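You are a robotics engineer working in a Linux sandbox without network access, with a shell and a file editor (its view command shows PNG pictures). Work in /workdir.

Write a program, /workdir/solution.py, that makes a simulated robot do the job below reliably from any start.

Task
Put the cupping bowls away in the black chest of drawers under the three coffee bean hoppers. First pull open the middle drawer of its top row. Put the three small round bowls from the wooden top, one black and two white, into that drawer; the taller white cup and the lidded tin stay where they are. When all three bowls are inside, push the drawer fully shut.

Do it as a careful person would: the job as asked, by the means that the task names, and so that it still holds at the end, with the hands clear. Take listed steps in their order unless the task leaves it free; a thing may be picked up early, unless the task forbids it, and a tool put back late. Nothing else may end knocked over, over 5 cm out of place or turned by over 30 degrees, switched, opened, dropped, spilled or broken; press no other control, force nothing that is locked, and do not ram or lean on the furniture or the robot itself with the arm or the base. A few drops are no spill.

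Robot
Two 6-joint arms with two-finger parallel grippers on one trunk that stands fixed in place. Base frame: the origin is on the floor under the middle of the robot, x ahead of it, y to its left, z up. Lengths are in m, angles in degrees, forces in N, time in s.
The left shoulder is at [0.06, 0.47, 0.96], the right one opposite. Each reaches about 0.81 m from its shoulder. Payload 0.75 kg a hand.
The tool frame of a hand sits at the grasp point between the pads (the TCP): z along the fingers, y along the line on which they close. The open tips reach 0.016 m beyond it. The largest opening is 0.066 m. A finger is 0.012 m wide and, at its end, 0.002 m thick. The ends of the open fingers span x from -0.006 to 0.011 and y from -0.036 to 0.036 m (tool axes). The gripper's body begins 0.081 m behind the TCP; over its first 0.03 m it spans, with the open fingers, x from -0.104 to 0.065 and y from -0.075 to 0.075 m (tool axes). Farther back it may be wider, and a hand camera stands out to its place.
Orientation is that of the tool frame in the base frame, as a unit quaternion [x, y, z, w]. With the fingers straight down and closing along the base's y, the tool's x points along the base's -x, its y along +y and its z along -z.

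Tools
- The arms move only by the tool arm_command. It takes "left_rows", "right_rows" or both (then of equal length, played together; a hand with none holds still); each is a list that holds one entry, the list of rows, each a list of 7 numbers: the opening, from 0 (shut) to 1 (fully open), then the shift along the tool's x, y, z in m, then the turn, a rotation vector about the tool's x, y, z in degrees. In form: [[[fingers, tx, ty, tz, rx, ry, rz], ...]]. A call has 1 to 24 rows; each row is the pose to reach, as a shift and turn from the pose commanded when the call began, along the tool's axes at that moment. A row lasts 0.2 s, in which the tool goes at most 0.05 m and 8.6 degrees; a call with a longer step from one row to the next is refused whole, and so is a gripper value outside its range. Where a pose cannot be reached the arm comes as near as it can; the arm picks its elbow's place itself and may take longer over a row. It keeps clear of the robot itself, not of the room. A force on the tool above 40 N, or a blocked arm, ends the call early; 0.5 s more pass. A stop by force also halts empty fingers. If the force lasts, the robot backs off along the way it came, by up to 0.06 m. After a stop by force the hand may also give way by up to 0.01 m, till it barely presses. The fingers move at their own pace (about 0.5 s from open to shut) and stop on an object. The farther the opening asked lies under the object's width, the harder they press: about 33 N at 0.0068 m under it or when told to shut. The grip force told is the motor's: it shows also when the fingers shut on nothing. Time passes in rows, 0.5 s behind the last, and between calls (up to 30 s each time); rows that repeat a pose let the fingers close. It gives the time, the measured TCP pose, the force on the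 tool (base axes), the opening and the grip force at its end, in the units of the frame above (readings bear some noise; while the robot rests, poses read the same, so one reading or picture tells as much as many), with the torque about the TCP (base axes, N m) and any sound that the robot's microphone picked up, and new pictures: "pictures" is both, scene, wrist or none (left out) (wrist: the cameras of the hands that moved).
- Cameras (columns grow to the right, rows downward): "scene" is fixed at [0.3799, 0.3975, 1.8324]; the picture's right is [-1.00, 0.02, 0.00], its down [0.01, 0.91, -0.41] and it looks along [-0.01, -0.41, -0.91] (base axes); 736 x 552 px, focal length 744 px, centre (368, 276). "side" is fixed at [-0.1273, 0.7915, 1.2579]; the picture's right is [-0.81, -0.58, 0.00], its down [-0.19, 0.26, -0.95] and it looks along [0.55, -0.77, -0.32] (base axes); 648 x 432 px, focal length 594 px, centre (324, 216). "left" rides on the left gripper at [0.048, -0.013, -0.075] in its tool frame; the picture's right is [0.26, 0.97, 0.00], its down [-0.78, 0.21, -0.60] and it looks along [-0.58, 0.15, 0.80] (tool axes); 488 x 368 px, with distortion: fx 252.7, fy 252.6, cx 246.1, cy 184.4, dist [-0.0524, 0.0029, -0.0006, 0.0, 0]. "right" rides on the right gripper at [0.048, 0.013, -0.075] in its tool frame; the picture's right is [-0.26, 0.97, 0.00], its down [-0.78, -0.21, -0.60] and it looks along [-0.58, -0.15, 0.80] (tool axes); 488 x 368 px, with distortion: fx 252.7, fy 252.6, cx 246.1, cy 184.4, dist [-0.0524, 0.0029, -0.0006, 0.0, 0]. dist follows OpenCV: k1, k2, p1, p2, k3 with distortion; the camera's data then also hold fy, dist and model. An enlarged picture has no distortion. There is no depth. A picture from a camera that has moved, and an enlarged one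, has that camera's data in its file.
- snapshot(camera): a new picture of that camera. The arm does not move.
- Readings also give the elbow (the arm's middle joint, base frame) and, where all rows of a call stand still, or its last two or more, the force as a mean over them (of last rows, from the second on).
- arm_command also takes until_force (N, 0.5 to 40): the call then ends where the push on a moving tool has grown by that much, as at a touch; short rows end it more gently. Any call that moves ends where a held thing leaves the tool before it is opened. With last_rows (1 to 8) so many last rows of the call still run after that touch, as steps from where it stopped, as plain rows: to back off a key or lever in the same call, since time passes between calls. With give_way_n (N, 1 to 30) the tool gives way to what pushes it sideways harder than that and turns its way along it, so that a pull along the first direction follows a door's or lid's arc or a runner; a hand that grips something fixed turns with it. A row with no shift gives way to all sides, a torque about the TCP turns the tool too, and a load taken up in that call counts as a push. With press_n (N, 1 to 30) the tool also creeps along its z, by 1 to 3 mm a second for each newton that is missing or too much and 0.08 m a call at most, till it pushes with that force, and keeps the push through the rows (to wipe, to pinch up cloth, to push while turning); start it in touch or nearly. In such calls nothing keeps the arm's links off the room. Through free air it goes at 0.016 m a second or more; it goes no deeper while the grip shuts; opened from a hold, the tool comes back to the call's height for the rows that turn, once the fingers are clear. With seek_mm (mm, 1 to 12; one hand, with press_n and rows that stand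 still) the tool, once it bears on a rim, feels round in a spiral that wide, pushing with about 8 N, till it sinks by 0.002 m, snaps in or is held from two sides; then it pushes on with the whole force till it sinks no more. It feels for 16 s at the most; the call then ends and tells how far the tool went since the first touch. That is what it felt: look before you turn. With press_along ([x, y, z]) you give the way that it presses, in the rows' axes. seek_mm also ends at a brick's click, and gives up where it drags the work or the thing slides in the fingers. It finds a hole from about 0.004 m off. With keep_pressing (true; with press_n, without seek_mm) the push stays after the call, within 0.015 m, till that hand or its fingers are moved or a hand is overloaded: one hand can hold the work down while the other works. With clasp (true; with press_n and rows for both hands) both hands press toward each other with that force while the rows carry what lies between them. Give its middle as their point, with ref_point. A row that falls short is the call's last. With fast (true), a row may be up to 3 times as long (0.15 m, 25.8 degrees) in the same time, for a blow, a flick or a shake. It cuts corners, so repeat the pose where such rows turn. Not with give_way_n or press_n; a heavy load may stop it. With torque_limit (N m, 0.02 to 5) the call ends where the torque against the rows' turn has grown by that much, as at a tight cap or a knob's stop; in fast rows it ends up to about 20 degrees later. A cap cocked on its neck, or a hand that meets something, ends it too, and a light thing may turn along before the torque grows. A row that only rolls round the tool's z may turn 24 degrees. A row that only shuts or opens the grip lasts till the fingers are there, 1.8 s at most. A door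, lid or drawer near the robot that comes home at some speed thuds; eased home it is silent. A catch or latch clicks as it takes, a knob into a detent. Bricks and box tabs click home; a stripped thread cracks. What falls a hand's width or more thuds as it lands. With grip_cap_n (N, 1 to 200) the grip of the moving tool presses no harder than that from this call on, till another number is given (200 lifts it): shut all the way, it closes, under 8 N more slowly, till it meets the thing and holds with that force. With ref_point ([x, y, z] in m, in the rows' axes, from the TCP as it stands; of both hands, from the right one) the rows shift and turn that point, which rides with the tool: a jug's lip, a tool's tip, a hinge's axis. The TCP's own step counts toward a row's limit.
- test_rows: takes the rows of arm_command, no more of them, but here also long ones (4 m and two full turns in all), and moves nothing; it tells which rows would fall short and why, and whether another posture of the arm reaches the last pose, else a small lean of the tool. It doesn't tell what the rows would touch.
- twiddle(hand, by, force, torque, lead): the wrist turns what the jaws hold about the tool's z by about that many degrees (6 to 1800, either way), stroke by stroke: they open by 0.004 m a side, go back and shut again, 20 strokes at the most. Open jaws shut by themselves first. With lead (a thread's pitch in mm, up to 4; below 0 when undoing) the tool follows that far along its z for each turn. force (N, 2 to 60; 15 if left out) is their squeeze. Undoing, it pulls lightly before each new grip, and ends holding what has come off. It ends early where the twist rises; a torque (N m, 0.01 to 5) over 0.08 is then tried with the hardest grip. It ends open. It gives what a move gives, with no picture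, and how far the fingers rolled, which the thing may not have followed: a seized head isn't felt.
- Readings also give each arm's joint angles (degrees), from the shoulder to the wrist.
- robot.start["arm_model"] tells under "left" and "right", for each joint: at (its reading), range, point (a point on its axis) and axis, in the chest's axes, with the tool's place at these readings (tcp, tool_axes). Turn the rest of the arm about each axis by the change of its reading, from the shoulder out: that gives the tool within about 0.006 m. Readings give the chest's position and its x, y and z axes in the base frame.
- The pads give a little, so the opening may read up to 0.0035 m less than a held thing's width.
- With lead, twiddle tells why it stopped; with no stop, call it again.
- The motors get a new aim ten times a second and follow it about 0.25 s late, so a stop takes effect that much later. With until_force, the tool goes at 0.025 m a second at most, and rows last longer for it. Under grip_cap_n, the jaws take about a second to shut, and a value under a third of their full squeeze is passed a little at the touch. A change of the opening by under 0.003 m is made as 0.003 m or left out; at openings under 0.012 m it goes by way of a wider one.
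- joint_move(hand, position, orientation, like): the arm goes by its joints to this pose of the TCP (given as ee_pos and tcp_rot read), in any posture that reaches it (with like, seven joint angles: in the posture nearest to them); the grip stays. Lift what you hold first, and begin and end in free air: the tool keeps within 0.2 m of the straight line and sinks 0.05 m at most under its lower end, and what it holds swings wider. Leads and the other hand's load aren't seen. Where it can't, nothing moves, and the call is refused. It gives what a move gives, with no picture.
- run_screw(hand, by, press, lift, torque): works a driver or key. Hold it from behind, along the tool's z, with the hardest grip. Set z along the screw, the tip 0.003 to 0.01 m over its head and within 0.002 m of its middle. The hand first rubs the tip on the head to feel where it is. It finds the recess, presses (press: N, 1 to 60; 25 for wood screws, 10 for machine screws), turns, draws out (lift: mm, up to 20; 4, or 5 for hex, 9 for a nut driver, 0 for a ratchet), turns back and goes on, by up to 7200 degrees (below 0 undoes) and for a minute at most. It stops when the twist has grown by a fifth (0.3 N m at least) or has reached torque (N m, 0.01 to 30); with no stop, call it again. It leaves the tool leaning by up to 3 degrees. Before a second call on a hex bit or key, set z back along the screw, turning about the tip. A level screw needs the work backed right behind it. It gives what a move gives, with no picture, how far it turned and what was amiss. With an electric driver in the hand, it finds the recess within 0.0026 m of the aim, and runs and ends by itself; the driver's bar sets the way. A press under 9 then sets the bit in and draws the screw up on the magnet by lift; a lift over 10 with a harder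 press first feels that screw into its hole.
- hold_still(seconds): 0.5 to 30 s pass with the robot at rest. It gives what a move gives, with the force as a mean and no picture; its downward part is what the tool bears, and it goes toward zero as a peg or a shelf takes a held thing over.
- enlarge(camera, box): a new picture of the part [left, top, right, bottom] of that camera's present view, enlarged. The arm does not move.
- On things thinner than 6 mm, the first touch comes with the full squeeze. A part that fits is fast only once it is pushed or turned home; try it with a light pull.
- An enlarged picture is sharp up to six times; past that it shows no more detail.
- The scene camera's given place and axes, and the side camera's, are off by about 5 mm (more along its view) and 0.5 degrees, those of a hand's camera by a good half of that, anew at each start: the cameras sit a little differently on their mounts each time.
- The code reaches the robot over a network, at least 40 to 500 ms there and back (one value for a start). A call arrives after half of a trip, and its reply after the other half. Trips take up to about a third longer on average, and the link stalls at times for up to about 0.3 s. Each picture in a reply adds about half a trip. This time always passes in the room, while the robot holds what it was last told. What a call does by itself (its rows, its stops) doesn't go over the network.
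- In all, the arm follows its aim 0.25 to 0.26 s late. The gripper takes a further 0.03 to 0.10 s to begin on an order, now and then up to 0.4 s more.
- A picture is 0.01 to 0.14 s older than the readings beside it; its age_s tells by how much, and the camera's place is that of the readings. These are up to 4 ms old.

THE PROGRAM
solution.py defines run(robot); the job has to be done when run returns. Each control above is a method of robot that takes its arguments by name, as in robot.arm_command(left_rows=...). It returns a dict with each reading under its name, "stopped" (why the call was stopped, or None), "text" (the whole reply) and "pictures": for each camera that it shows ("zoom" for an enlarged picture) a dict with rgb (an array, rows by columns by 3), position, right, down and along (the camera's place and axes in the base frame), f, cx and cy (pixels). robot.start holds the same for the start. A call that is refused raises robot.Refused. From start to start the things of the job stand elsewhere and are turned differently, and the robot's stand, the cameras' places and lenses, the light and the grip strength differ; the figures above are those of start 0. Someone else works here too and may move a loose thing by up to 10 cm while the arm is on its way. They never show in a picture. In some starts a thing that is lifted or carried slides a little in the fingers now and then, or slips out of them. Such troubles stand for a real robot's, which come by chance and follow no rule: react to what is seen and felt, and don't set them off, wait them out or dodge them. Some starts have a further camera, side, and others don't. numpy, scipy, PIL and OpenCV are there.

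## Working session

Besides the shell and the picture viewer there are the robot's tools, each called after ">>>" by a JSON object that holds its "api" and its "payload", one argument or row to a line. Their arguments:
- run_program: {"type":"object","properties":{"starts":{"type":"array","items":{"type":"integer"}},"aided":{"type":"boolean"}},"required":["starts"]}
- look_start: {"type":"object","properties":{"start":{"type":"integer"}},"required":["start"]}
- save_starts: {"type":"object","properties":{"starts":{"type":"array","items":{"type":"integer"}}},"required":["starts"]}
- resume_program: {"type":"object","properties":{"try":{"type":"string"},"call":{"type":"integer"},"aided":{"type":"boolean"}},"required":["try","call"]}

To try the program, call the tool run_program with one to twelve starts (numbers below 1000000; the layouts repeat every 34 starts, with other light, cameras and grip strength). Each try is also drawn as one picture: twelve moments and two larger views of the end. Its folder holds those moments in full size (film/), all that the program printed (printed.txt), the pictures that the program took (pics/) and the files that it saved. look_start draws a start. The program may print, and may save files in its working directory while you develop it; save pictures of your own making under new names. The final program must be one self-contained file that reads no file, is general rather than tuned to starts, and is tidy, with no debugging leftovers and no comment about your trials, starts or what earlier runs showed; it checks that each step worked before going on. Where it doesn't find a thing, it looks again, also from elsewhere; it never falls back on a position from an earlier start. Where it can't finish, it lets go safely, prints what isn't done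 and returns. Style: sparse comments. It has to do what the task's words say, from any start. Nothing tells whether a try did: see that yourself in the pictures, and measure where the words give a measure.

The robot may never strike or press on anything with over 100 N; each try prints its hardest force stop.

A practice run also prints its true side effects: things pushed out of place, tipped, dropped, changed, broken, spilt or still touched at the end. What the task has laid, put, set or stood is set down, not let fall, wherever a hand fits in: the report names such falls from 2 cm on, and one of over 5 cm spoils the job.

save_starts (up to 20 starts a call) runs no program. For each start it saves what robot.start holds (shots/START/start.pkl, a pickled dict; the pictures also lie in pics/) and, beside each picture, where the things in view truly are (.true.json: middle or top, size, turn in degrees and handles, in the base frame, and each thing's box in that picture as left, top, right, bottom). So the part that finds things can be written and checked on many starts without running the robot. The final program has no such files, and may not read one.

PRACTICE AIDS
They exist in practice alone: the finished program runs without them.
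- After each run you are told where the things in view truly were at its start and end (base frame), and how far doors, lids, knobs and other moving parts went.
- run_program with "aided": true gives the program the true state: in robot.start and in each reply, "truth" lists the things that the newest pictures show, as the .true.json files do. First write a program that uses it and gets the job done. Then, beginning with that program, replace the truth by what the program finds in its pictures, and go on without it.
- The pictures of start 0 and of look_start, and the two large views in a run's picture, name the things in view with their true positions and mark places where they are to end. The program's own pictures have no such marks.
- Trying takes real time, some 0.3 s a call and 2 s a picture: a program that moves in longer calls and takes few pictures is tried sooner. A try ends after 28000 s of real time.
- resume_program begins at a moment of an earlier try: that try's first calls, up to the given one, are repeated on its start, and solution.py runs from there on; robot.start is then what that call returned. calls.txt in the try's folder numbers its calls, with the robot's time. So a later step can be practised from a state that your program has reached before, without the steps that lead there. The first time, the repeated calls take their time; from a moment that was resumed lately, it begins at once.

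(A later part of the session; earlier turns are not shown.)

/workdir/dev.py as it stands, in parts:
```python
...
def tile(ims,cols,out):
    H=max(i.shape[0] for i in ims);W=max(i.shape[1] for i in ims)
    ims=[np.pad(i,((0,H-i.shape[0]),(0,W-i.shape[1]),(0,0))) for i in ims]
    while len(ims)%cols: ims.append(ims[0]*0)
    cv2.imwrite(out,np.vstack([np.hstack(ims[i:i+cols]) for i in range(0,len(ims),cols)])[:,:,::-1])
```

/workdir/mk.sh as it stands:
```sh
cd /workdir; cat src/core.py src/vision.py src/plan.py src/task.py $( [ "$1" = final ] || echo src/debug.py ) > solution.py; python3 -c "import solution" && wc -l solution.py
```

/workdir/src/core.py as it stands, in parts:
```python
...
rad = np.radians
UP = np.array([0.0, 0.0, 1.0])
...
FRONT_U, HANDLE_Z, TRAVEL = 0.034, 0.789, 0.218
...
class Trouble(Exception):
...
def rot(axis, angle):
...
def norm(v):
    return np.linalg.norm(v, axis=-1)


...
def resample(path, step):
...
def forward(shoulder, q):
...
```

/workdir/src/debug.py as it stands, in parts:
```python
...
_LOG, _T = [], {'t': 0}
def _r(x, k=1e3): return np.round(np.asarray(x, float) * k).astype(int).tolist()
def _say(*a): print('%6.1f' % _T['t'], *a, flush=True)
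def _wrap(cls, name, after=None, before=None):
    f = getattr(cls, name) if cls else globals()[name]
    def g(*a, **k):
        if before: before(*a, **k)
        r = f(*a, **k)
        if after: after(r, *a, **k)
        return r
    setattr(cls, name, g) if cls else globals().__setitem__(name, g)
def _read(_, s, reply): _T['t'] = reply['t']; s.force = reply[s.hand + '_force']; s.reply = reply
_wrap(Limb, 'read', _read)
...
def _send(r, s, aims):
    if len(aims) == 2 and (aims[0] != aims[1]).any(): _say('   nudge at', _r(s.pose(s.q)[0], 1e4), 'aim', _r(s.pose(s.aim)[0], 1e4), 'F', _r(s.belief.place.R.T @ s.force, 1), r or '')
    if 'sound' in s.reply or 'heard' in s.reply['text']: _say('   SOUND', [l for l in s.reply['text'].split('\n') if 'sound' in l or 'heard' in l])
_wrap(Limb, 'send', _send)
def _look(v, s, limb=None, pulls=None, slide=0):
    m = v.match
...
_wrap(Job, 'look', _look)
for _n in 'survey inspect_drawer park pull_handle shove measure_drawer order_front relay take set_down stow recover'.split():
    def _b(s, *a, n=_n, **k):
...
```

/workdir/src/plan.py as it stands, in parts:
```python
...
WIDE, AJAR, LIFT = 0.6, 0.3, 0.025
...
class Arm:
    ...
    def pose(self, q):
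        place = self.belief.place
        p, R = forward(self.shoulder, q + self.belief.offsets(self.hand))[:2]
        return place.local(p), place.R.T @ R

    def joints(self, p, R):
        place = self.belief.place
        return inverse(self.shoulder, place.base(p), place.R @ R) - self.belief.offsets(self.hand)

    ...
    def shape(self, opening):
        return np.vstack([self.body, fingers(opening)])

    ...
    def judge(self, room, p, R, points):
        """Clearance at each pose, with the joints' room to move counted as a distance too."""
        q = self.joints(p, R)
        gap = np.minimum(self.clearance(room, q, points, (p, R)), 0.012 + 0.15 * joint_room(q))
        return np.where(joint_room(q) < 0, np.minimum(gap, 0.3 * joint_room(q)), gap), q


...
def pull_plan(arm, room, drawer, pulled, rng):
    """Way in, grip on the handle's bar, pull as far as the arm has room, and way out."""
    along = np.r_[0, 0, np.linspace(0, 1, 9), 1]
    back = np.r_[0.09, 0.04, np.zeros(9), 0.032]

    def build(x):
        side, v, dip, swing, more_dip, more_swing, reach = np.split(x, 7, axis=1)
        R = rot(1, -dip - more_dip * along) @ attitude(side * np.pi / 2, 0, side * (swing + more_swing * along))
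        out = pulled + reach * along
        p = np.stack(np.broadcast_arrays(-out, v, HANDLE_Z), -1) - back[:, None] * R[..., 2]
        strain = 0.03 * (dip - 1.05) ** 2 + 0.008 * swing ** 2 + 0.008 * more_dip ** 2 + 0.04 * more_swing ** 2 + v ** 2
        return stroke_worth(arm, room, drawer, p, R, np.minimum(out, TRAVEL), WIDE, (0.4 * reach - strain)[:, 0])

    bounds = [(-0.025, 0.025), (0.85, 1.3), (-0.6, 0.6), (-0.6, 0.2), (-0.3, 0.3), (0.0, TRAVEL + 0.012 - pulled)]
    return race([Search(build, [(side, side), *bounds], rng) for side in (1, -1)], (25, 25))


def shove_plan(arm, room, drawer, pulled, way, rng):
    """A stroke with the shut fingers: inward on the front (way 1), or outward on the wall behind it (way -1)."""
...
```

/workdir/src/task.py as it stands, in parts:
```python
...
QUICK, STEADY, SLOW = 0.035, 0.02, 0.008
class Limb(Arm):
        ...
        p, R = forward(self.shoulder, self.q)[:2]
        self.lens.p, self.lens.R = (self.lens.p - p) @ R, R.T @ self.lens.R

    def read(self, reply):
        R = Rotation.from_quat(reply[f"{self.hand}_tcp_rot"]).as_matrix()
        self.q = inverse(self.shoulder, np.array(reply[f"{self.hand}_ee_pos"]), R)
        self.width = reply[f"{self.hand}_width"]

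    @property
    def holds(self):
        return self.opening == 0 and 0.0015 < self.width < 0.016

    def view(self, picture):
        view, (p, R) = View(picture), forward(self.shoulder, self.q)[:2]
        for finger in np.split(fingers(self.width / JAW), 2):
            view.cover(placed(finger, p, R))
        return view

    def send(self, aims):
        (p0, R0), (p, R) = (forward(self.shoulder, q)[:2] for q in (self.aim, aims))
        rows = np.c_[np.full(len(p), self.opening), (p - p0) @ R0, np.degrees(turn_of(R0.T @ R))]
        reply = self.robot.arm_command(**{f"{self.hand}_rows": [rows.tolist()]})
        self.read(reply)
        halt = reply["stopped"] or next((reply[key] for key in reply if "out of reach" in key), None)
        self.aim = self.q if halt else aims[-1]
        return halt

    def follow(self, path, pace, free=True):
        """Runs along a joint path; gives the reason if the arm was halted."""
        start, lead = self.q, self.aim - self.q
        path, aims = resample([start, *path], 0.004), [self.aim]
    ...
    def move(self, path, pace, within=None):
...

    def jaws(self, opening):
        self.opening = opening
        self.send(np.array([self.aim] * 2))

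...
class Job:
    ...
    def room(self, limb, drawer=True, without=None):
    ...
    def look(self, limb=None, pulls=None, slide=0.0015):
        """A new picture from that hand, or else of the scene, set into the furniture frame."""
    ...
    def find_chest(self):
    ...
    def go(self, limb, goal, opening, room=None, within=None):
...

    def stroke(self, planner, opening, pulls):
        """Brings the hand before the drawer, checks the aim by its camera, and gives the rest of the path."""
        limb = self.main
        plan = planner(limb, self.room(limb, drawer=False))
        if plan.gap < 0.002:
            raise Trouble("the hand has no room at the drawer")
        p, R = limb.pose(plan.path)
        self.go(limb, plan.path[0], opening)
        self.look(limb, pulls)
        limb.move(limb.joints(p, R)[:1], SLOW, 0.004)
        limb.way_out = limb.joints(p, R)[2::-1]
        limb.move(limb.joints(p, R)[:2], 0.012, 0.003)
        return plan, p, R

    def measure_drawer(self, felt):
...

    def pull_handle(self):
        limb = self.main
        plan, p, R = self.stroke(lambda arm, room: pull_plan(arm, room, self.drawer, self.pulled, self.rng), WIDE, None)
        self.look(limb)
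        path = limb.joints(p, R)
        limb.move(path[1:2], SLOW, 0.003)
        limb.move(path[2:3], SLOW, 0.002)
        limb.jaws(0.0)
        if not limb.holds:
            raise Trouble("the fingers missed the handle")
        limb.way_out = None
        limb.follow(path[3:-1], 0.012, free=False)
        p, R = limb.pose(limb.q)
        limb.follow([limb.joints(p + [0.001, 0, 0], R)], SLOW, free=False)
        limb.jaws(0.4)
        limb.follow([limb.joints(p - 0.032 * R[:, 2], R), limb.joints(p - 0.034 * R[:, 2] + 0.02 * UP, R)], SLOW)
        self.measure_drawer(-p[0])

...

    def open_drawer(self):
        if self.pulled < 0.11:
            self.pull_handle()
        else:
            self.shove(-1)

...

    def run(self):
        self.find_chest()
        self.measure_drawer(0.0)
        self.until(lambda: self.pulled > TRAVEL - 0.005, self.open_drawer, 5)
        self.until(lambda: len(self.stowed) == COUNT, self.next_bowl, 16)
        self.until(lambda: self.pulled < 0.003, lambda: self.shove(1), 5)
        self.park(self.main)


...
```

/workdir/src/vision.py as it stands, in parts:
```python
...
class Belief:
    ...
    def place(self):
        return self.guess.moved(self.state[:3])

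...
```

```bash
cd /workdir && grep -v '^$' runs/013_start5/printed.txt | cut -c1-190 | head -70
```

```text
   0.0 PARK left
   0.0    route ends [35, 35] ('gap', 35, 'len', 146) [0, -30, 105, 0, 105, 0]
   5.4    mv l at [-584, 158, 1130] err [0, -2, 2] [0, -1, 0] F [8, 7, 7] w 66 lead [0, -7, 5, 0, 3, 0] 
   5.4 PARK right
   5.4    route ends [35, 35] ('gap', 35, 'len', 56) [0, -30, 105, 0, 105, 0]
   6.9    nudge at [888, -4977, 11290] aim [865, -5011, 11294] F [6, 6, 6] 
   6.9    mv r at [89, -498, 1129] err [-1, -1, 2] [0, 0, 0] F [6, 6, 6] w 66 lead [-2, -7, 4, 0, 3, -3] 
   6.9 MEASURE_DRAWER 0.0
   6.9   plan viewpoint w 681 gap 33 [0.62, 0.47, 1.02, 0.35, 1.31, 0.66]
   6.9    route ends [35, 33] ('gap', 32, 'len', 457) [36, 27, 58, 20, 75, 38]
  13.7    mv r at [-29, -74, 1047] err [0, 0, -2] [0, 0, 0] F [-3, -20, -6] w 66 lead [-3, 1, -4, 8, -8, 1] 
  13.7   look 0 right sc 129 0.59 chg [-15, 9, -6] [6, -28, -14] pulled 0 place [546, -68] -45.6 off [13, -2, 6, -31, -21, 17]
  13.7 PULL_HANDLE
  13.7   plan pull_plan w 102 gap 19 [1.0, -0.02, 1.06, 0.45, -0.33, 0.14, 0.23]
  13.7    route ends [35, 35] ('gap', 34, 'len', 230) [63, 52, 76, -70, 70, 45]
  20.5    mv r at [-71, -63, 827] err [0, 1, -2] [0, 0, 0] F [-2, 3, 4] w 40 lead [3, -1, 4, -3, -4, 5] 
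  20.5   look 1 right sc 45 0.63 chg [-7, 3, 3] [3, -3, -11] pulled 0 place [549, -71] -45.4 off [13, 1, 0, -32, -15, 16]
  21.9    nudge at [-689, -643, 8213] aim [-695, -619, 8329] F [-5, 12, -3] 
  21.9    mv r at [-69, -64, 821] err [2, 0, -7] [0, 0, 0] F [-5, 12, -3] w 40 lead [-1, -15, 4, 1, -4, 3] 
  23.0    nudge at [-689, -679, 8196] aim [-740, -633, 8411] F [0, 7, -6] 
  23.0    mv r at [-69, -68, 820] err [2, -4, -9] [-1, 0, 0] F [0, 7, -6] w 40 lead [3, -23, -1, 3, 1, 2] 
  24.0    nudge at [-716, -646, 8271] aim [-775, -572, 8507] F [-1, 3, -7] 
  24.0    mv r at [-72, -65, 827] err [-1, -1, -1] [0, 0, 0] F [-1, 3, -7] w 40 lead [3, -23, -5, 1, -4, 4] 
  26.1    mv r at [-31, -43, 806] err [0, 0, -1] [0, 0, 0] F [1, -16, 6] w 40 lead [0, 0, -7, 0, -1, 1] 
  26.1   look 2 right sc 35 0.64 chg [0, 0, 0] [1, 0, -4] pulled 0 place [550, -71] -45.3 off [12, 2, -1, -31, -14, 16]
  27.4    mv r at [-31, -41, 806] err [0, 1, -1] [0, 0, 0] F [5, -17, 6] w 40 lead [3, -3, -4, 4, -1, 0] 
  29.3    mv r at [0, -24, 789] err [0, 1, 0] [0, 0, 0] F [2, -18, 6] w 40 lead [0, -2, -1, -1, -4, 2] 
  30.6    jaws 0.0 w 0.0078
  33.4    SOUND ['heard: thud']
  33.4    mv r at [1, -24, 788] err [231, 1, -1] [-6, -14, -9] F [1, 12, -2] w 8 lead [0, 0, 0, 0, 0, 0] stopped in row 11 (right hand): the arm was blocked (hand on something outside); the 
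  34.4    mv r at [1, -24, 788] err [-1, 0, 0] [0, 0, 0] F [1, 17, -2] w 8 lead [-2, -2, 3, 2, -5, 0] 
  35.7    jaws 0.4 w 0.0267
  38.2    mv r at [-33, -38, 832] err [-8, 0, 6] [2, 1, 0] F [-3, 20, -9] w 27 lead [-6, -15, -2, 7, -1, -19] 
  38.2 MEASURE_DRAWER -0.0013432845665242413
  38.2   plan viewpoint w 711 gap 35 [0.84, 0.61, 0.78, -0.25, 1.35, 1.45]
  38.2    route ends [12, 35] ('gap', 12, 'len', 266) [48, 35, 45, -14, 78, 83]
  44.1    mv r at [-61, -35, 1046] err [-8, -5, -1] [1, 1, 0] F [-1, -1, -8] w 66 lead [-8, 9, -46, 6, 24, -13] 
  44.1   look 3 right sc 133 0.6 chg [3, 0, -2] [2, -1, -2] pulled 0 place [551, -70] -45.3 off [12, 2, -1, -32, -13, 17]
  44.1 PULL_HANDLE
  44.1   plan pull_plan w 103 gap 19 [1.0, -0.02, 1.06, 0.43, -0.35, 0.11, 0.23]
  44.1    route ends [35, 35] ('gap', 35, 'len', 219) [63, 51, 76, -70, 69, 43]
  50.5    mv r at [-79, -62, 831] err [-8, 1, 2] [0, 0, 1] F [0, 4, 3] w 40 lead [-5, 9, 5, -4, -7, -13] 
  50.5   look 4 right sc 45 0.61 chg [-2, 0, 0] [0, 0, -1] pulled 0 place [551, -70] -45.3 off [12, 2, -2, -32, -13, 17]
  51.9    nudge at [-721, -634, 8283] aim [-634, -633, 8236] F [-4, 8, 1] 
  51.9    mv r at [-72, -63, 828] err [-1, -1, -1] [0, 0, 0] F [-4, 8, 1] w 40 lead [-10, 2, 4, -1, -8, -11] 
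  53.8    mv r at [-34, -29, 822] err [-2, 12, 15] [3, 1, 0] F [4, -18, 6] w 40 lead [-9, 10, -7, -3, -8, -12] 
  55.3    mv r at [-32, -42, 805] err [0, 0, -2] [0, 0, 0] F [1, 4, 4] w 40 lead [-5, 9, 4, -3, -3, -11] 
  55.3   look 5 right sc 35 0.63 chg [0, 0, 0] [1, 1, -1] pulled 0 place [551, -71] -45.3 off [12, 2, -2, -32, -13, 17]
  56.7    nudge at [-307, -452, 8037] aim [-253, -434, 8073] F [0, 3, -3] 
  56.7    mv r at [-31, -45, 804] err [1, -3, -3] [-1, -1, 0] F [0, 3, -3] w 40 lead [-6, -3, -1, -2, -3, -11] 
  57.8    nudge at [-323, -431, 8035] aim [-256, -375, 8113] F [1, -8, -2] 
  57.8    mv r at [-32, -43, 803] err [-1, -1, -3] [0, 0, 0] F [1, -8, -2] w 40 lead [-9, -6, -9, 4, -7, -14] 
  58.7    mv r at [-30, -42, 805] err [1, 0, -1] [0, 0, 0] F [-1, 5, -7] w 40 lead [-8, -8, -8, -1, 1, -16] 
  60.8    mv r at [0, -25, 788] err [0, 0, -1] [0, 0, 0] F [2, -18, 7] w 40 lead [-8, 11, -13, 2, -4, -19] 
  62.0    jaws 0.0 w 0.0078
  64.8    SOUND ['heard: thud']
  64.8    mv r at [1, -27, 789] err [231, -2, 0] [-6, -15, -10] F [2, 17, -1] w 8 lead [0, 0, 0, 0, 0, 0] stopped in row 11 (right hand): the arm was blocked (hand on something outside); the
  65.7    mv r at [1, -27, 789] err [-1, 0, 0] [0, 0, 1] F [-4, 22, -3] w 8 lead [-7, -1, 0, 5, -1, 1] 
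  67.0    jaws 0.4 w 0.0267
  69.3    mv r at [-21, -50, 815] err [5, -12, -12] [-3, -1, -2] F [-4, 21, -10] w 27 lead [-4, -12, -2, -3, 4, -12] 
  69.3 MEASURE_DRAWER -0.0010725464216697986
  69.3   plan viewpoint w 712 gap 35 [0.8, 0.63, 0.75, -0.18, 1.41, 1.25]
  69.3    route ends [12, 35] ('gap', 12, 'len', 292) [46, 36, 43, -10, 81, 72]
  75.2    mv r at [-39, -42, 1047] err [3, -5, 4] [1, 0, 1] F [-1, 7, -2] w 66 lead [-4, 11, -47, -4, 23, -5] 
  75.2   look 6 right sc 123 0.6 chg [2, 0, -1] [1, 0, -1] pulled 0 place [551, -70] -45.3 off [12, 3, -2, -32, -13, 17]
  75.2 PULL_HANDLE
  75.2   plan pull_plan w 103 gap 19 [1.0, -0.02, 1.05, 0.43, -0.35, 0.12, 0.23]
  75.2    route ends [35, 35] ('gap', 34, 'len', 225) [63, 51, 75, -69, 69, 43]
  81.8    mv r at [-72, -61, 831] err [-1, 1, 2] [0, 0, 0] F [-1, 4, 4] w 40 lead [-4, 13, 2, -9, -2, -6] 
  81.8   look 7 right sc 43 0.6 chg [-1, 0, 0] [0, 0, -1] pulled 0 place [551, -70] -45.3 off [12, 3, -2, -32, -13, 17]
```

```bash
cd /workdir && grep -v '^$' runs/013_start29/printed.txt | cut -c1-190 | awk 'NR<=95' | grep -v route; echo ......; grep -v '^$' runs/013_start29/printed.txt | cut -c1-190 | tail -60 | grep -v route
```

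```text
   0.0 PARK left
   6.5    mv l at [-270, 137, 1128] err [-1, 0, 0] [0, 0, 0] F [10, 0, 10] w 66 lead [4, -7, 2, -9, -2, 4] 
   6.5 PARK right
  10.8    mv r at [-271, -806, 1127] err [-2, -4, 0] [1, -1, 0] F [9, 1, 10] w 66 lead [21, -5, -1, -15, 0, 21] 
  10.8 MEASURE_DRAWER 0.0
  10.8   plan viewpoint w 742 gap 35 [-0.26, 0.02, 1.58, -0.07, 1.34, -0.15]
  15.9    mv l at [-75, 19, 1050] err [-2, -1, -3] [0, 0, 0] F [-13, 4, -6] w 66 lead [4, 4, -11, -10, -2, 5] 
  15.9   look 0 left sc 131 0.58 chg [-18, -1, 1] [-1, -12, -15] pulled 0 place [532, 334] -0.1 off [-3, -14, 15, 0, -11, 13]
  15.9 PULL_HANDLE
  15.9   plan pull_plan w 100 gap 7 [-1.0, -0.01, 0.97, 0.03, -0.58, -0.0, 0.23]
  23.0    mv l at [-72, -7, 838] err [2, 5, -2] [2, 0, 0] F [1, -2, 5] w 40 lead [-1, -1, 3, 7, -6, -12] 
  23.0   look 1 left sc 53 0.58 chg [-2, 1, -3] [2, 3, -3] pulled 0 place [533, 333] -0.1 off [-3, -12, 15, 0, -13, 14]
  24.3    nudge at [-751, -101, 8352] aim [-733, -157, 8448] F [0, 1, -6] 
  24.3    mv l at [-75, -10, 835] err [-1, 1, -5] [0, 1, 0] F [0, 1, -6] w 40 lead [-3, -14, -2, 2, -6, -10] 
  25.2    mv l at [-75, -9, 835] err [-1, 2, -5] [1, 1, 0] F [-3, 1, -12] w 40 lead [-5, -21, -7, -5, -5, -6] 
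  26.2    nudge at [-726, -123, 8420] aim [-673, -200, 8598] F [0, 1, -9] 
  26.2    mv l at [-73, -12, 842] err [1, -1, 2] [0, -1, 0] F [0, 1, -9] w 40 lead [-5, -20, -6, 2, 1, -12] 
  28.3    mv l at [-29, -8, 813] err [4, 2, 1] [0, 0, 1] F [-9, 4, 7] w 40 lead [-1, -1, -7, 2, -6, -10] 
  29.3    nudge at [-335, -89, 8102] aim [-346, -130, 8146] F [5, -3, 3] 
  29.3    mv l at [-33, -9, 810] err [-1, 1, -1] [0, 0, 0] F [5, -3, 3] w 40 lead [-6, -8, 1, -7, -4, -5] 
  29.3   look 2 left sc 35 0.59 chg [0, 1, -2] [2, 0, 1] pulled 0 place [534, 333] -0.1 off [-2, -10, 12, 0, -13, 15]
  30.9    mv l at [-34, -11, 809] err [-2, -1, -2] [0, 0, 0] F [-1, 2, -10] w 40 lead [-2, -23, -6, 2, -5, -9] 
  31.8    mv l at [-32, -11, 812] err [1, -1, 1] [0, 0, 0] F [10, -6, -10] w 40 lead [-1, -24, 1, -1, -4, -7] 
  33.9    mv l at [0, -8, 789] err [0, 1, 0] [0, 0, 0] F [-11, 3, 7] w 40 lead [-3, -1, -8, -7, -8, -2] 
  35.2    jaws 0.0 w 0.0066
  36.5    mv l at [-3, -8, 791] err [227, 1, 2] [0, -32, 1] F [8, 0, -2] w 7 lead [0, 0, 0, 0, 0, 0] stopped in row 4 (left hand): the force on the tool passed its limit at 40 N (the reading
  37.3    mv l at [2, -8, 791] err [3, 0, 0] [0, 0, 0] F [-3, 4, -2] w 7 lead [-2, -2, -1, 2, -1, -6] 
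  38.8    jaws 0.4 w 0.0267
  41.4    mv l at [-28, -12, 838] err [2, -3, 7] [-1, -1, 0] F [9, -5, -10] w 27 lead [0, -17, 2, -8, -10, 9] 
  41.4 MEASURE_DRAWER 0.0025136343950095006
  41.4   plan viewpoint w 650 gap 35 [-0.57, -0.07, 1.77, 0.5, 1.17, -0.65]
  47.4    mv l at [-101, -6, 1061] err [-4, -5, 4] [0, -1, -1] F [1, -1, -8] w 66 lead [9, -9, -11, -12, 3, 12] 
  47.4   look 3 left sc 131 0.61 chg [-1, -6, 2] [-2, -1, 1] pulled 0 place [536, 335] -0.2 off [-3, -5, 7, 2, -14, 13]
  47.4 PULL_HANDLE
  47.4   plan pull_plan w 100 gap 7 [-1.0, -0.0, 0.97, 0.03, -0.58, -0.0, 0.23]
  53.5    mv l at [-71, -2, 845] err [3, 3, 5] [-1, -1, 1] F [1, -3, 5] w 40 lead [5, 6, 4, 9, -10, -6] 
  53.5   look 4 left sc 51 0.58 chg [1, -1, 2] [1, 2, -4] pulled 0 place [535, 335] -0.2 off [-3, -6, 8, 3, -14, 13]
  54.8    nudge at [-743, -85, 8400] aim [-796, -87, 8318] F [3, -1, 5] 
  54.8    mv l at [-74, -9, 840] err [0, -3, 0] [0, 0, -1] F [3, -1, 5] w 40 lead [-2, 6, 4, 1, -7, 1] 
  56.8    mv l at [-29, -6, 814] err [4, -1, 2] [-1, 0, 1] F [-11, 4, 7] w 40 lead [4, 6, -4, 6, -8, -5] 
  57.9    nudge at [-322, -59, 8131] aim [-366, -46, 8061] F [4, 0, 6] 
  57.9    mv l at [-32, -6, 813] err [1, -1, 1] [1, 0, -1] F [4, 0, 6] w 40 lead [0, 6, 5, 7, -1, -2] 
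  57.9   look 5 left sc 36 0.57 chg [0, 0, -1] [2, 0, 2] pulled 0 place [536, 335] -0.2 off [-3, -5, 7, 3, -13, 13]
  59.0    mv l at [-33, -4, 811] err [0, 1, -1] [0, 0, 0] F [3, -4, 2] w 40 lead [2, 1, 4, 3, -9, -2] 
  60.8    mv l at [0, -4, 789] err [0, -1, 0] [0, 0, -1] F [-11, 3, 7] w 40 lead [2, 6, -5, 0, -9, -2] 
  62.1    jaws 0.0 w 0.0067
  67.1    mv l at [-217, -2, 790] err [13, 1, 1] [0, -1, 1] F [0, 2, 0] w 7 lead [0, 0, 0, 0, 0, 0] stopped in row 21 (left hand): the force on the tool passed its limit at 47 N (the reading
  68.0    mv l at [-215, -3, 790] err [1, 0, 0] [0, 0, 0] F [-11, 5, 8] w 7 lead [2, 5, -5, -18, -1, 9] 
  69.3    jaws 0.4 w 0.0259
  71.7    mv l at [-234, -5, 837] err [-3, -2, -4] [0, 1, -1] F [-1, 1, -10] w 26 lead [2, -14, -7, -14, 5, 16] 
  71.7 MEASURE_DRAWER 0.21724333896291106
  71.7   plan viewpoint w 955 gap 35 [-0.35, -0.13, 1.73, -0.18, 1.63, -0.34]
  77.9    mv l at [-206, -9, 1058] err [-3, -4, 0] [-1, 0, 0] F [2, -2, -8] w 66 lead [4, -11, -11, -3, 7, -4] 
  77.9   look 6 left sc 104 0.54 chg [-1, 0, -2] [-2, -4, 1] pulled 214 place [536, 336] -0.2 off [-3, -6, 7, 2, -14, 14]
  77.9 SURVEY left
  77.9   look 7 scene sc 74 0.49 chg [0, -1, -1] [0, 0, 0] pulled 214 place [536, 336] -0.2 off 
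  77.9   plan viewpoint w 778 gap 35 [-0.47, 0.4, 0.88, -0.28, 0.99, -1.92]
  87.7    mv l at [47, -190, 1178] err [0, -2, -1] [-1, 0, 0] F [-19, 11, -10] w 66 lead [-1, 7, -16, 2, -1, -6] 
  87.7   look 8 left sc 55 0.45 chg [-2, 0, -2] [-2, -4, -2] pulled 214 place [538, 336] -0.2 off [-3, -4, 5, 3, -15, 14]
  87.7     rounds [(0.75, [85, -294]), (0.71, [65, -173]), (0.66, [124, -408])]
  87.7     rounds [(0.27, [289, -271]), (0.16, [65, -261])]
  87.7  bowls [[65, -173], [85, -294], [124, -408]] tin [289, -271] base [[602, 163], [621, 41], [660, -73]]
  87.7   plan stow_plan w 8 gap 13 [-1.0, 0.0, 0.01, 0.77, 0.78, 0.15, 0.02, -0.01, -0.01]
  87.7 TAKE left 0 -1.0 0.777356299675349
  97.8    mv l at [38, -125, 1005] err [-2, 0, -12] [2, 1, -1] F [9, -6, 4] w 40 lead [-1, -7, -4, -1, 1, 7] 
  97.8   look 9 left sc 33 0.48 chg [-1, -1, -2] [0, 0, 0] pulled 214 place [538, 336] -0.2 off [-3, -3, 4, 3, -14, 14]
  97.8     near 0.36 [66, -174] moved [1, -1] shown 0.76
 100.9    mv l at [56, -129, 990] err [3, -1, 3] [-1, 0, 1] F [0, 0, 5] w 40 lead [3, 4, -2, -1, -2, 4] 
 101.9    nudge at [543, -1292, 9851] aim [534, -1301, 10012] F [14, -8, 0] 
 101.9    mv l at [54, -129, 985] err [1, -1, -2] [0, 0, 0] F [14, -8, 0] w 40 lead [-1, -15, -2, 0, 1, 2] 
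 102.8    mv l at [53, -130, 984] err [-1, -1, -3] [0, 0, 0] F [16, -9, -2] w 40 lead [1, -18, -2, -8, 6, 10] 
 103.6    mv l at [53, -128, 984] err [0, 0, -4] [0, 1, 0] F [12, -8, -2] w 40 lead [1, -20, -5, 0, 1, -1] 
 103.6   look 10 left sc 30 0.49 chg [-1, 0, -1] [0, -1, 0] pulled 214 place [538, 335] -0.2 off [-3, -2, 3, 3, -14, 14]
 103.6     near 0.31 [67, -174] moved [1, 0] shown 0.72
 106.3    mv l at [69, -133, 961] err [2, -2, 4] [-1, 0, 0] F [-15, 8, 1] w 40 lead [1, 4, -9, 7, 0, -5] 
 107.3    nudge at [688, -1311, 9583] aim [679, -1315, 9556] F [2, -1, 6] 
 107.3    mv l at [69, -131, 958] err [2, 0, 1] [0, 0, 0] F [2, -1, 6] w 40 lead [0, 2, 1, -3, 1, 4] 
 108.2    mv l at [67, -131, 955] err [0, 0, -2] [0, 0, 0] F [7, -5, 1] w 40 lead [2, -7, -1, -10, 3, 11] 
 109.2    nudge at [664, -1320, 9553] aim [699, -1314, 9740] F [-6, 2, -5] 
 109.2    mv l at [66, -132, 955] err [-1, -1, -2] [0, 0, 0] F [-6, 2, -5] w 40 lead [3, -13, -6, -2, -2, 1] 
 110.5    jaws 0.0 w 0.0072
 111.9    mv l at [67, -129, 966] err [0, 2, -16] [1, 1, 0] F [0, -1, -11] w 7 lead [2, -26, -10, -4, 1, 2] 
 113.2    mv l at [67, -131, 982] err [0, 0, 0] [0, 0, 0] F [3, 0, -10] w 7 lead [1, -26, -8, -3, -3, 1] 
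 113.2     grip sc 34 0.7 tilt 43 lean -6 centre [4, -42, 7]
 113.2   look 11 left sc 25 0.47 chg [-1, 0, 0] [0, 0, 0] pulled 214 place [538, 335] -0.2 off [-3, -2, 3, 3, -14, 14]
 113.2 STOW 2
......
 375.1    mv l at [23, -181, 988] err [1, 0, -1] [0, 0, 0] F [3, -3, 7] w 40 lead [3, 2, 2, 0, -4, -2] 
 375.1   look 42 left sc 64 0.49 chg [0, -2, 1] [-2, 1, 1] pulled 210 place [539, 335] -0.3 off [-4, 1, 0, 5, -14, 13]
 375.1     near 0.22 [58, -214] moved [0, -1] shown 0.61
 377.9    mv l at [27, -185, 957] err [-1, -1, 0] [0, 0, 0] F [4, -3, 6] w 40 lead [3, 3, -1, -1, 0, 1] 
 379.1    jaws 0.0 w 0.0032
 381.4    mv l at [27, -184, 979] err [-1, 0, -3] [0, 0, 0] F [1, -1, -9] w 3 lead [3, -26, -14, -1, 5, 2] 
 381.4     grip sc 19 0.47 tilt 12 lean -6 centre [0, -41, 6]
 381.4   look 43 left sc 36 0.53 chg [-1, 0, -2] [-1, -2, 0] pulled 210 place [539, 335] -0.3 off [-4, 1, -1, 5, -14, 13]
 381.4 STOW 0
 393.2    mv l at [-85, 3, 981] err [0, 0, 6] [0, -1, 0] F [17, -7, 1] w 3 lead [0, -21, 2, 2, -4, 5] 
 393.2     grip sc 18 0.44 tilt 12 lean -7 centre [0, -42, 7]
 393.2   look 44 left sc 12 0.35 chg [0, 1, 0] [3, 0, -1] pulled 209 place [538, 335] -0.3 off [-4, 1, 0, 5, -14, 13]
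 396.9    mv l at [-74, -5, 870] err [-1, 1, -1] [0, 0, 0] F [2, -1, 5] w 3 lead [1, 4, -3, 1, 1, -2] 
 396.9     grip sc 20 0.46 tilt 12 lean -8 centre [0, -41, 7]
 396.9   look 45 left sc 7 0.42 chg [0, 2, -2] [2, 0, -1] pulled 209 place [538, 335] -0.3 off [-4, 1, 0, 5, -14, 13]
 400.4    mv l at [-81, 12, 782] err [4, -2, 1] [0, 0, 0] F [-12, 3, 3] w 3 lead [2, 2, -6, 0, 0, 1] 
 401.5    nudge at [-825, 145, 7804] aim [-796, 144, 7902] F [11, -4, -4] 
 401.5    mv l at [-82, 14, 780] err [3, 1, -1] [0, 0, 0] F [11, -4, -4] w 3 lead [1, -14, 0, 0, 3, -2] 
 402.3    mv l at [-85, 14, 780] err [0, 1, -1] [0, 0, 0] F [15, -5, -10] w 3 lead [-1, -22, 1, -1, 6, -1] 
 405.4    mv l at [-81, 17, 760] err [1, -1, 3] [0, 0, 0] F [-15, 2, 6] w 3 lead [3, 6, -6, 0, 6, 0] 
 406.6    jaws 0.3 w 0.0202
 409.8    mv l at [-84, 14, 783] err [1, 0, 2] [0, 0, 0] F [16, -4, -7] w 20 lead [-1, -19, 0, 3, 3, -5] 
 414.3    mv l at [-92, 5, 975] err [-2, 1, 0] [0, 0, 0] F [1, 1, -9] w 20 lead [-1, -15, -11, 2, 6, 1] 
 414.3 INSPECT_DRAWER
 414.3   look 46 scene sc 64 0.47 chg [0, -1, 0] [0, 0, 0] pulled 209 place [538, 335] -0.3 off 
 414.3     rounds [(0.22, [-81, -57])]
 414.3   plan viewpoint w 1089 gap 35 [-0.37, 0.01, 1.79, 0.2, 1.13, 2.49]
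 418.3    mv l at [-92, 19, 1000] err [-2, 0, 0] [0, 0, 0] F [15, -7, 3] w 66 lead [4, -14, -1, 1, -1, -2] 
 418.3   look 47 left sc 37 0.36 chg [0, 2, 0] [3, -1, 0] pulled 210 place [538, 335] -0.3 off [-4, 1, 0, 5, -14, 13]
 418.3     rounds [(0.73, [-81, -56]), (0.54, [-85, 54]), (0.4, [7, -1])]
 418.3  stowed [[-89, -56], [-93, 54], [-1, -1]] expected [[-86, 52], [-88, -58], [-2, 1]]
 418.3 SHOVE 1
 418.3   plan shove_plan w 29 gap 21 [-0.05, 0.91, 0.12, -0.05, 0.45, 0.03, -0.0, 0.83, 0.21]
 429.4    mv l at [-246, -14, 872] err [3, -1, 3] [-1, -1, 1] F [2, -1, 6] w 0 lead [-3, 1, 3, -1, 0, 4] 
 429.4   look 48 left sc 53 0.47 chg [0, 0, -1] [-1, -1, 2] pulled 210 place [538, 335] -0.3 off [-4, 0, 1, 5, -14, 13]
 430.7    mv l at [-249, -11, 869] err [0, 1, -1] [0, -1, 0] F [3, -4, 0] w 0 lead [0, -5, -1, -9, -5, 15] 
 432.8    mv l at [-203, -10, 838] err [2, -4, 3] [-1, -1, 0] F [-7, 6, 6] w 0 lead [5, 1, -5, 1, -9, 3] 
 433.9    nudge at [-2036, -83, 8350] aim [-2057, -56, 8333] F [1, -3, 5] 
 433.9    mv l at [-204, -8, 835] err [2, -2, -1] [1, 0, -1] F [1, -3, 5] w 0 lead [1, -1, 3, -6, -4, 6] 
 435.0    nudge at [-2058, -44, 8354] aim [-2060, -47, 8410] F [5, -8, -14] 
 435.0    mv l at [-206, -4, 835] err [0, 2, 0] [0, 0, 0] F [5, -8, -14] w 0 lead [-1, -14, 3, -6, 0, 2] 
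 440.4    mv l at [0, -8, 830] err [-1, -2, 0] [0, 0, 0] F [-8, 4, 9] w 0 lead [3, 2, -5, 1, 2, 0] 
 442.9    SOUND ['heard: thud']
 442.9    mv l at [17, -6, 829] err [1, 0, 0] [1, 0, 0] F [-9, 3, 10] w 0 lead [2, 1, -4, 2, 1, 0] 
 443.9    nudge at [190, -66, 8293] aim [253, -57, 8309] F [-29, 8, 13] 
 445.0    nudge at [187, -69, 8278] aim [187, -69, 8278] F [-15, 3, 8] stopped in row 2 (left hand): the force on the tool passed its limit at 57 N (the readings are from after the stop); th
 447.2    mv l at [-62, -13, 841] err [2, 2, 1] [0, 0, 0] F [9, -5, -13] w 0 lead [-8, -13, 3, -12, -1, 4] 
 447.2 MEASURE_DRAWER -0.0014554318422992651
 447.2   plan viewpoint w 677 gap 35 [-0.54, -0.04, 1.85, 0.62, 0.72, -2.81]
 453.9    mv l at [-48, -44, 1056] err [-5, 0, 2] [-1, 0, -1] F [2, -3, -6] w 66 lead [1, -1, -18, -10, 7, 6] 
 453.9   look 49 left sc 125 0.57 chg [0, -1, 1] [0, 0, 0] pulled 0 place [538, 335] -0.3 off [-4, 0, 0, 5, -14, 13]
 453.9 PARK left
 459.7    mv l at [-282, 135, 1130] err [0, 1, 3] [-2, -1, -1] F [2, -1, -7] w 66 lead [-18, 5, -17, 7, 10, -15] 
Done: the three bowls are in the drawer and it is shut.
cpu 135 looks 50
```

```bash
cd /workdir && sed -n 10,26p runs/013_start5/calls.txt | cut -c1-260; cat src/core.py > solution.py; cat >> solution.py <<'EOF'

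def run(robot):
    np.set_printoptions(linewidth=200,suppress=True,precision=2)
    r=robot.start
    def show(r,tag):
        print(tag,r['t'],np.array(r['right_ee_pos'])*1e3,r['right_tcp_rot'],r['right_joint angles'],r['right_force'],r['right_width'],r.get('stopped'))
    show(r,'start')
    p,q=r['right_ee_pos'],r['right_tcp_rot']
    for k in range(2):
        r=robot.joint_move(hand='right',position=list(p),orientation=list(q),like=list(r['right_joint angles']))
        show(r,'jm');print(r['text'][:600])
    for d in ([0,0,0],[0,0,0.03],[0,0,-0.03],[0,0,-0.03],[0,0,0.03],[0.03,0,0],[-0.03,0,0],[-0.03,0,0],[0.03,0,0]):
        r=robot.arm_command(right_rows=[[[1,*(np.array(d)*k/3),0,0,0] for k in (1,2,3)]]);show(r,str(d))
    r=robot.joint_move(hand='right',position=list(p),orientation=list(q),like=list(r['right_joint angles']))
    show(r,'jm')
    r=robot.joint_move(hand='right',position=list(np.array(p)+[0,0,0.03]),orientation=list(q),like=list(r['right_joint angles']))
    show(r,'jm up')
    r=robot.joint_move(hand='right',position=list(p),orientation=list(q),like=list(r['right_joint angles']))
    show(r,'jm')
EOF
```

```text
10 24.0 s arm_command
11 26.1 s arm_command
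12 26.3 s snapshot
13 27.4 s arm_command
14 29.3 s arm_command
15 30.6 s arm_command
16 33.4 s arm_command
17 34.4 s arm_command
18 35.7 s arm_command
19 38.2 s arm_command
20 44.1 s arm_command
21 44.4 s snapshot
22 50.5 s arm_command
23 50.7 s snapshot
24 51.9 s arm_command
25 53.8 s arm_command
26 55.3 s arm_command
```

>>> {"api": "resume_program", "payload": {
  "try": "013_start5",
  "call": 21
}}

```text
start 5: the program ran to its end; ended at 61 s after 14 calls; force stops 0; side effects: none; picture: runs/016_start5/film.png
truly, at the start (base frame, m): top spare lid drawer middle [0.642, -0.168, 0.754], slid to 0.0 (shut 0.0, open 0.218); cupping bowl middle [0.347, -0.452, 0.93], turned 135.0 degrees; cupping bowl middle [0.501, -0.369, 0.93], turned 115.0 degrees; cupping bowl middle [0.439, -0.527, 0.93], turned 47.0 degrees; refill tin lid middle [0.552, -0.581, 1.025], turned -135.0 degrees; refill tin middle [0.552, -0.581, 0.955], turned -135.0 degrees; decaf bean bin lever middle [0.565, -0.276, 1.166], turned to -0.0 degrees (shut 0.0, open 50.0); top sachet drawer middle [0.43, -0.381, 0.754], slid to 0.0 (shut 0.0, open 0.218); locker door nine middle [0.724, 0.722, 1.208], turned to 0.0 degrees (shut 0.0, open 95.0); locker door thirteen middle [0.724, 0.722, 0.982], turned to 0.0 degrees (shut 0.0, open 95.0)
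truly, at the end (base frame, m): top spare lid drawer middle [0.642, -0.168, 0.754], slid to 0.0001 (shut 0.0, open 0.218); cupping bowl middle [0.347, -0.452, 0.93], turned 135.0 degrees; cupping bowl middle [0.501, -0.369, 0.93], turned 115.0 degrees; cupping bowl middle [0.439, -0.527, 0.93], turned 47.0 degrees; decaf bean bin lever middle [0.565, -0.276, 1.166], turned to -0.0 degrees (shut 0.0, open 50.0); kenya bean bin lever middle [0.713, -0.128, 1.166], turned to -0.0 degrees (shut 0.0, open 50.0); brazil bean bin lever middle [0.862, 0.021, 1.166], turned to -0.0 degrees (shut 0.0, open 50.0); top sachet drawer middle [0.43, -0.381, 0.754], slid to 0.0 (shut 0.0, open 0.218)
truly, parts that move: top spare lid drawer slides from 0 (shut) to 218 (open) mm: 0 at the start, 0 to 0.3 on the way, 0.1 at the end; decaf bean bin lever turns from 0 (shut) to 50 (open) degrees: -0 at the start, -0 to -0 on the way, -0 at the end; top sachet drawer slides from 0 (shut) to 218 (open) mm: 0 at the start, 0 to 0 on the way, 0 at the end; locker door nine turns from 0 (shut) to 95 (open) degrees: 0 at the start, 0 to 0 on the way, 0 at the end; locker door thirteen turns from 0 (shut) to 95 (open) degrees: 0 at the start, 0 to 0 on the way, 0 at the end; second spare lid drawer slides from 0 (shut) to 218 (open) mm: 0 at the start, 0 to 0 on the way, 0 at the end; top napkin drawer slides from 0 (shut) to 218 (open) mm: 0 at the start, 0 to 0 on the way, 0 at the end; second sachet drawer slides from 0 (shut) to 218 (open) mm: 0 at the start, 0 to 0 on the way, 0 at the end
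 0.0, 49.4, -13.6, 75.0, 84.7]
right_elbow: [0.2002, -0.3091, 1.179]
chest positio
jm 46.2 [ 479.8  -57.5 1038.9] [0.292, 0.929, 0.132, 0.185] [48.9, 33.1, 0.0, 49.4, -13.6, 75.0, 84.7] [-0.2, -1.1, 3.9] 0.0656 None
t: 46.2
left_ee_pos: [0.247, 0.4688, 1.1276]
left_tcp_rot: [-0.003, 1.0, -0.004, 0.002]
left_force: [0.2, 0.7, 0.0]
left_ft_torque: [-0.09, 0.0, -0.02]
left_width: 0.0659
left_grasp_force: 0.0
left_joint angles: [-0.1, -31.0, 0.0, 105.6, 0.5, 105.2, 0.3]
left_elbow: [-0.0429, 0.47, 1.2479]
right_ee_pos: [0.4798, -0.0575, 1.0389]
right_tcp_rot: [0.292, 0.929, 0.132, 0.185]
right_force: [-0.2, -1.1, 3.9]
right_ft_torque: [-0.09, 0.02, -0.02]
right_width: 0.0656
right_grasp_force: 0.2
right_joint angles: [48.9, 33.1, 0.0, 49.4, -13.6, 75.0, 84.7]
right_elbow: [0.2002, -0.3091, 1.179]
chest positi
[0, 0, 0] 47.5 [ 479.8  -57.5 1038.4] [0.293, 0.929, 0.131, 0.185] [48.9, 33.1, 0.0, 49.5, -13.6, 75.0, 84.7] [-1.9, -0.6, 3.6] 0.0656 None
[0, 0, 0.03] 48.8 [ 490.8  -53.3 1012.7] [0.291, 0.93, 0.131, 0.185] [48.3, 35.5, 0.0, 50.3, -13.5, 71.8, 84.7] [1.5, 2.9, 6.6] 0.0656 None
[0, 0, -0.03] 50.1 [ 482.3  -58.2 1011.2] [0.292, 0.934, 0.11, 0.176] [48.7, 35.3, 0.0, 50.2, -13.6, 74.8, 84.7] [-0.1, -1.0, -7.4] 0.0656 None
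[0, 0, -0.03] 51.4 [ 469.4  -60.6 1038. ] [0.294, 0.933, 0.109, 0.175] [49.6, 33.2, 0.0, 48.6, -13.6, 78.6, 84.8] [0.6, -0.2, -8.0] 0.0656 None
[0, 0, 0.03] 52.7 [ 477.7  -56.8 1037.4] [0.292, 0.93, 0.128, 0.183] [49.1, 33.2, 0.0, 49.4, -13.6, 75.4, 84.8] [0.4, 1.2, 4.7] 0.0656 None
[0.03, 0, 0] 53.9 [ 458.1  -41.4 1024.8] [0.294, 0.93, 0.124, 0.181] [52.0, 33.1, 0.0, 51.9, -14.8, 74.3, 88.4] [6.6, 7.9, 7.1] 0.0656 None
[-0.03, 0, 0] 55.2 [ 477.5  -57.5 1031.8] [0.292, 0.93, 0.125, 0.182] [49.1, 33.2, 0.0, 50.3, -13.7, 74.9, 85.0] [-15.4, -16.0, -8.6] 0.0656 None
[-0.03, 0, 0] 56.5 [ 500.   -75.6 1042.2] [0.293, 0.93, 0.127, 0.183] [45.9, 34.0, 0.0, 47.0, -12.3, 76.4, 81.3] [-18.3, -18.1, -9.7] 0.0656 None
[0.03, 0, 0] 57.8 [ 480.7  -58.  1030.8] [0.294, 0.931, 0.124, 0.18] [48.7, 33.9, 0.0, 49.3, -13.4, 75.4, 84.7] [9.0, 9.7, 6.9] 0.0656 None
jm 58.7 [ 480.6  -58.  1030.5] [0.294, 0.931, 0.124, 0.18] [48.8, 33.9, 0.0, 49.3, -13.4, 75.3, 84.7] [8.1, 8.9, 7.0] 0.0656 None
jm up 59.8 [ 480.5  -59.1 1064.5] [0.295, 0.929, 0.127, 0.183] [48.8, 35.1, 0.0, 40.7, -13.3, 82.0, 83.3] [-17.9, -20.9, -11.1] 0.0656 None
jm 60.8 [ 481.6  -56.8 1022. ] [0.294, 0.932, 0.117, 0.177] [48.8, 35.0, 0.0, 48.8, -13.4, 75.6, 84.7] [14.9, 16.2, 6.0] 0.0656 None
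```

```bash
cd /workdir && grep -E "^(start|jm)" runs/016_start5/printed.txt | head -4
```

```text
start 44.4 [ 479.8  -57.9 1043.3] [0.293, 0.928, 0.134, 0.187] [48.9, 32.8, 0.0, 49.1, -13.7, 75.2, 84.7] [-2.0, 0.4, -9.2] 0.0656 None
jm 45.4 [ 479.8  -57.7 1040. ] [0.292, 0.929, 0.133, 0.186] [48.9, 33.0, 0.0, 49.4, -13.6, 75.0, 84.7] [1.7, 3.2, 6.1] 0.0656 None
jm 46.2 [ 479.8  -57.5 1038.9] [0.292, 0.929, 0.132, 0.185] [48.9, 33.1, 0.0, 49.4, -13.6, 75.0, 84.7] [-0.2, -1.1, 3.9] 0.0656 None
jm 58.7 [ 480.6  -58.  1030.5] [0.294, 0.931, 0.124, 0.18] [48.8, 33.9, 0.0, 49.3, -13.4, 75.3, 84.7] [8.1, 8.9, 7.0] 0.0656 None
```

```bash
cd /workdir && cp -r src src_bak2 && python3 - <<'EOF'
import re
s=open('src/task.py').read()
def rep(a,b):
    global s
    assert s.count(a)==1,(s.count(a),a)
    s=s.replace(a,b)

rep('''        self.width = reply[f"{self.hand}_width"]

''','''        self.width, self.force = reply[f"{self.hand}_width"], np.array(reply[f"{self.hand}_force"])
        self.angles = reply[f"{self.hand}_joint angles"]

''')
rep('''        self.aim = self.q if halt else aims[-1]
        return halt
''','''        self.aim = aims[-1]
        if halt:
            self.anchor()
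        return halt

    def anchor(self):
        """Tells the arm to stay where it is, so that its aim is known exactly."""
        self.aim = self.q + self.lag.mean(0)
        p, R = forward(self.shoulder, self.aim)[:2]
        try:
            self.read(self.robot.joint_move(hand=self.hand, position=p.tolist(), like=list(self.angles),
                                            orientation=Rotation.from_matrix(R).as_quat().tolist()))
        except self.robot.Refused:
            self.aim = self.q
''')
rep('''    def jaws(self, opening):
''','''    @property
    def u(self):
        return self.pose(self.q)[0][0]

    def press(self, way, force, goal):
        """Leads the hand along u by small steps, till it reads that force or passes the goal."""
        for _ in range(20):
            p, R = self.pose(self.aim)
            step = self.joints(p + [way * 0.001, 0, 0], R) - self.aim
            firm = -way * self.force @ self.belief.place.R[:, 0] > force or norm(self.force) > 32
            if firm or way * (self.u - goal) > 0 or self.send(self.aim + step[None] * 0.008 / np.abs(step[:3]).max()):
                return

    def jaws(self, opening):
''')
a=s.index('    def pull_handle(self):'); b=s.index('    def open_drawer(self):')
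s=s[:a]+'''    def drive(self, path, way, force):
        """Takes the drawer along the hand's path and eases it up to the end; there it presses with that force."""
        limb, path = self.main, resample(path, 0.004)
        u = limb.pose(path)[0][:, 0]
        first = min(np.searchsorted(way * u, way * limb.u + 0.005), len(path) - 2)
        ease = max(np.searchsorted(way * u, way * u[-1] - 0.015), first + 1)
        halt = limb.follow(path[first:ease], 0.009, free=False) or limb.follow(path[ease:], 0.002, free=False)
        if force and not halt:
            limb.press(way, force, u[-1] + way * 0.01)

    def unlatch(self):
        """Pulls till the catch lets go. Rocking the hand on the bar gets round the joints' friction."""
        limb = self.main
        goal, (p, R) = limb.u - 0.01, limb.pose(limb.aim)
        rolls = rot(1, rad(np.arange(-18, 7, 4))) @ R
        here = np.tile(limb.pose(limb.q)[0], (len(rolls), 1))
        rolls = rolls[limb.judge(self.room(limb, drawer=False), here, rolls, limb.shape(0.1))[0] > 0.003]
        limb.press(-1, 27, goal)
        for force in (25, 28, 31, 31):
            if limb.u < goal or not limb.holds or len(rolls) < 2:
                break
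            limb.send(np.linspace(limb.aim, limb.joints(p, rolls[0]), 7)[1:])
            limb.press(-1, force, goal)
            if limb.u > goal:
                limb.send(limb.joints(np.tile(limb.pose(limb.aim)[0], (len(rolls), 1)), rolls))
        return limb.u < goal

    def pull_handle(self):
        limb = self.main
        plan, p, R = self.stroke(lambda arm, room: pull_plan(arm, room, self.drawer, self.pulled, self.rng), WIDE)
        self.look(limb)
        path = limb.joints(p, R)
        limb.move(path[1:2], SLOW, 0.003)
        limb.move(path[2:3], SLOW, 0.002)
        limb.jaws(0.0)
        if not limb.holds:
            raise Trouble("the fingers missed the handle")
        limb.way_out = None
        if self.pulled > 0.02 or self.unlatch():
            self.drive(path[2:-1], -1, 18 * (-p[-2, 0] > TRAVEL - 0.002))
        limb.anchor()
        p, R = limb.pose(limb.q)
        limb.jaws(0.4)
        limb.follow([limb.joints(p - 0.032 * R[:, 2], R), limb.joints(p - 0.034 * R[:, 2] + 0.02 * UP, R)], SLOW)
        self.measure_drawer(-p[0])

    def shove(self, way):
        limb = self.main
        plan, p, R = self.stroke(lambda arm, room: shove_plan(arm, room, self.drawer, self.pulled, way, self.rng), 0.0)
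        limb.way_out, goal = None, self.pulled - way * plan.detail[-1]
        at_stop = min(goal, TRAVEL - goal) < 0.002
        self.drive(limb.joints(p, R)[1:-2], way, at_stop * (31 if self.pulled < 0.03 else 20))
        here, R = limb.pose(limb.q)
        limb.follow(limb.joints(here + p[-2:] - p[-3], np.array([R] * 2)), 0.012)
        self.measure_drawer(goal + p[-3, 0] - here[0])

'''+s[b:]
rep('''    def stroke(self, planner, opening, pulls):''','''    def stroke(self, planner, opening):''')
rep('''        self.look(limb, pulls)
        limb.move(limb.joints(p, R)[:1], SLOW, 0.004)''','''        self.look(limb)
        limb.move(limb.joints(p, R)[:1], SLOW, 0.004)''')
rep('''    def run(self):
        self.find_chest()
''','''    def run(self):
        for limb in self.limbs.values():
            limb.anchor()
        self.find_chest()
''')
open('src/task.py','w').write(s)
s=open('src/plan.py').read()
rep("(0.0, TRAVEL + 0.012 - pulled)]","(0.0, TRAVEL - pulled)]")
rep("np.minimum(out, TRAVEL), WIDE","out, WIDE")
open('src/plan.py','w').write(s)
s=open('src/debug.py').read()
rep("s.force = reply[s.hand + '_force']; ","")
rep('''    if len(aims) == 2 and (aims[0] != aims[1]).any(): _say('   nudge at',''','''    if (len(aims) == 1 or _T.get('step') == 'unlatch') and _T.get('step') in ('unlatch', 'drive'): _say('   nudge at',''')
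rep("'survey inspect_drawer park pull_handle","'unlatch drive survey inspect_drawer park pull_handle")
rep("_wrap(Limb, 'send', _send)","_wrap(Limb, 'send', _send)\n_wrap(Limb, 'anchor', lambda r, s: _say('   anchor', s.hand, 'lead', _r(s.aim - s.q, 573), (s.aim == s.q).all() and 'REFUSED' or ''))")
open('src/debug.py','w').write(s)
EOF
sh mk.sh
```

```text
1555 solution.py
```

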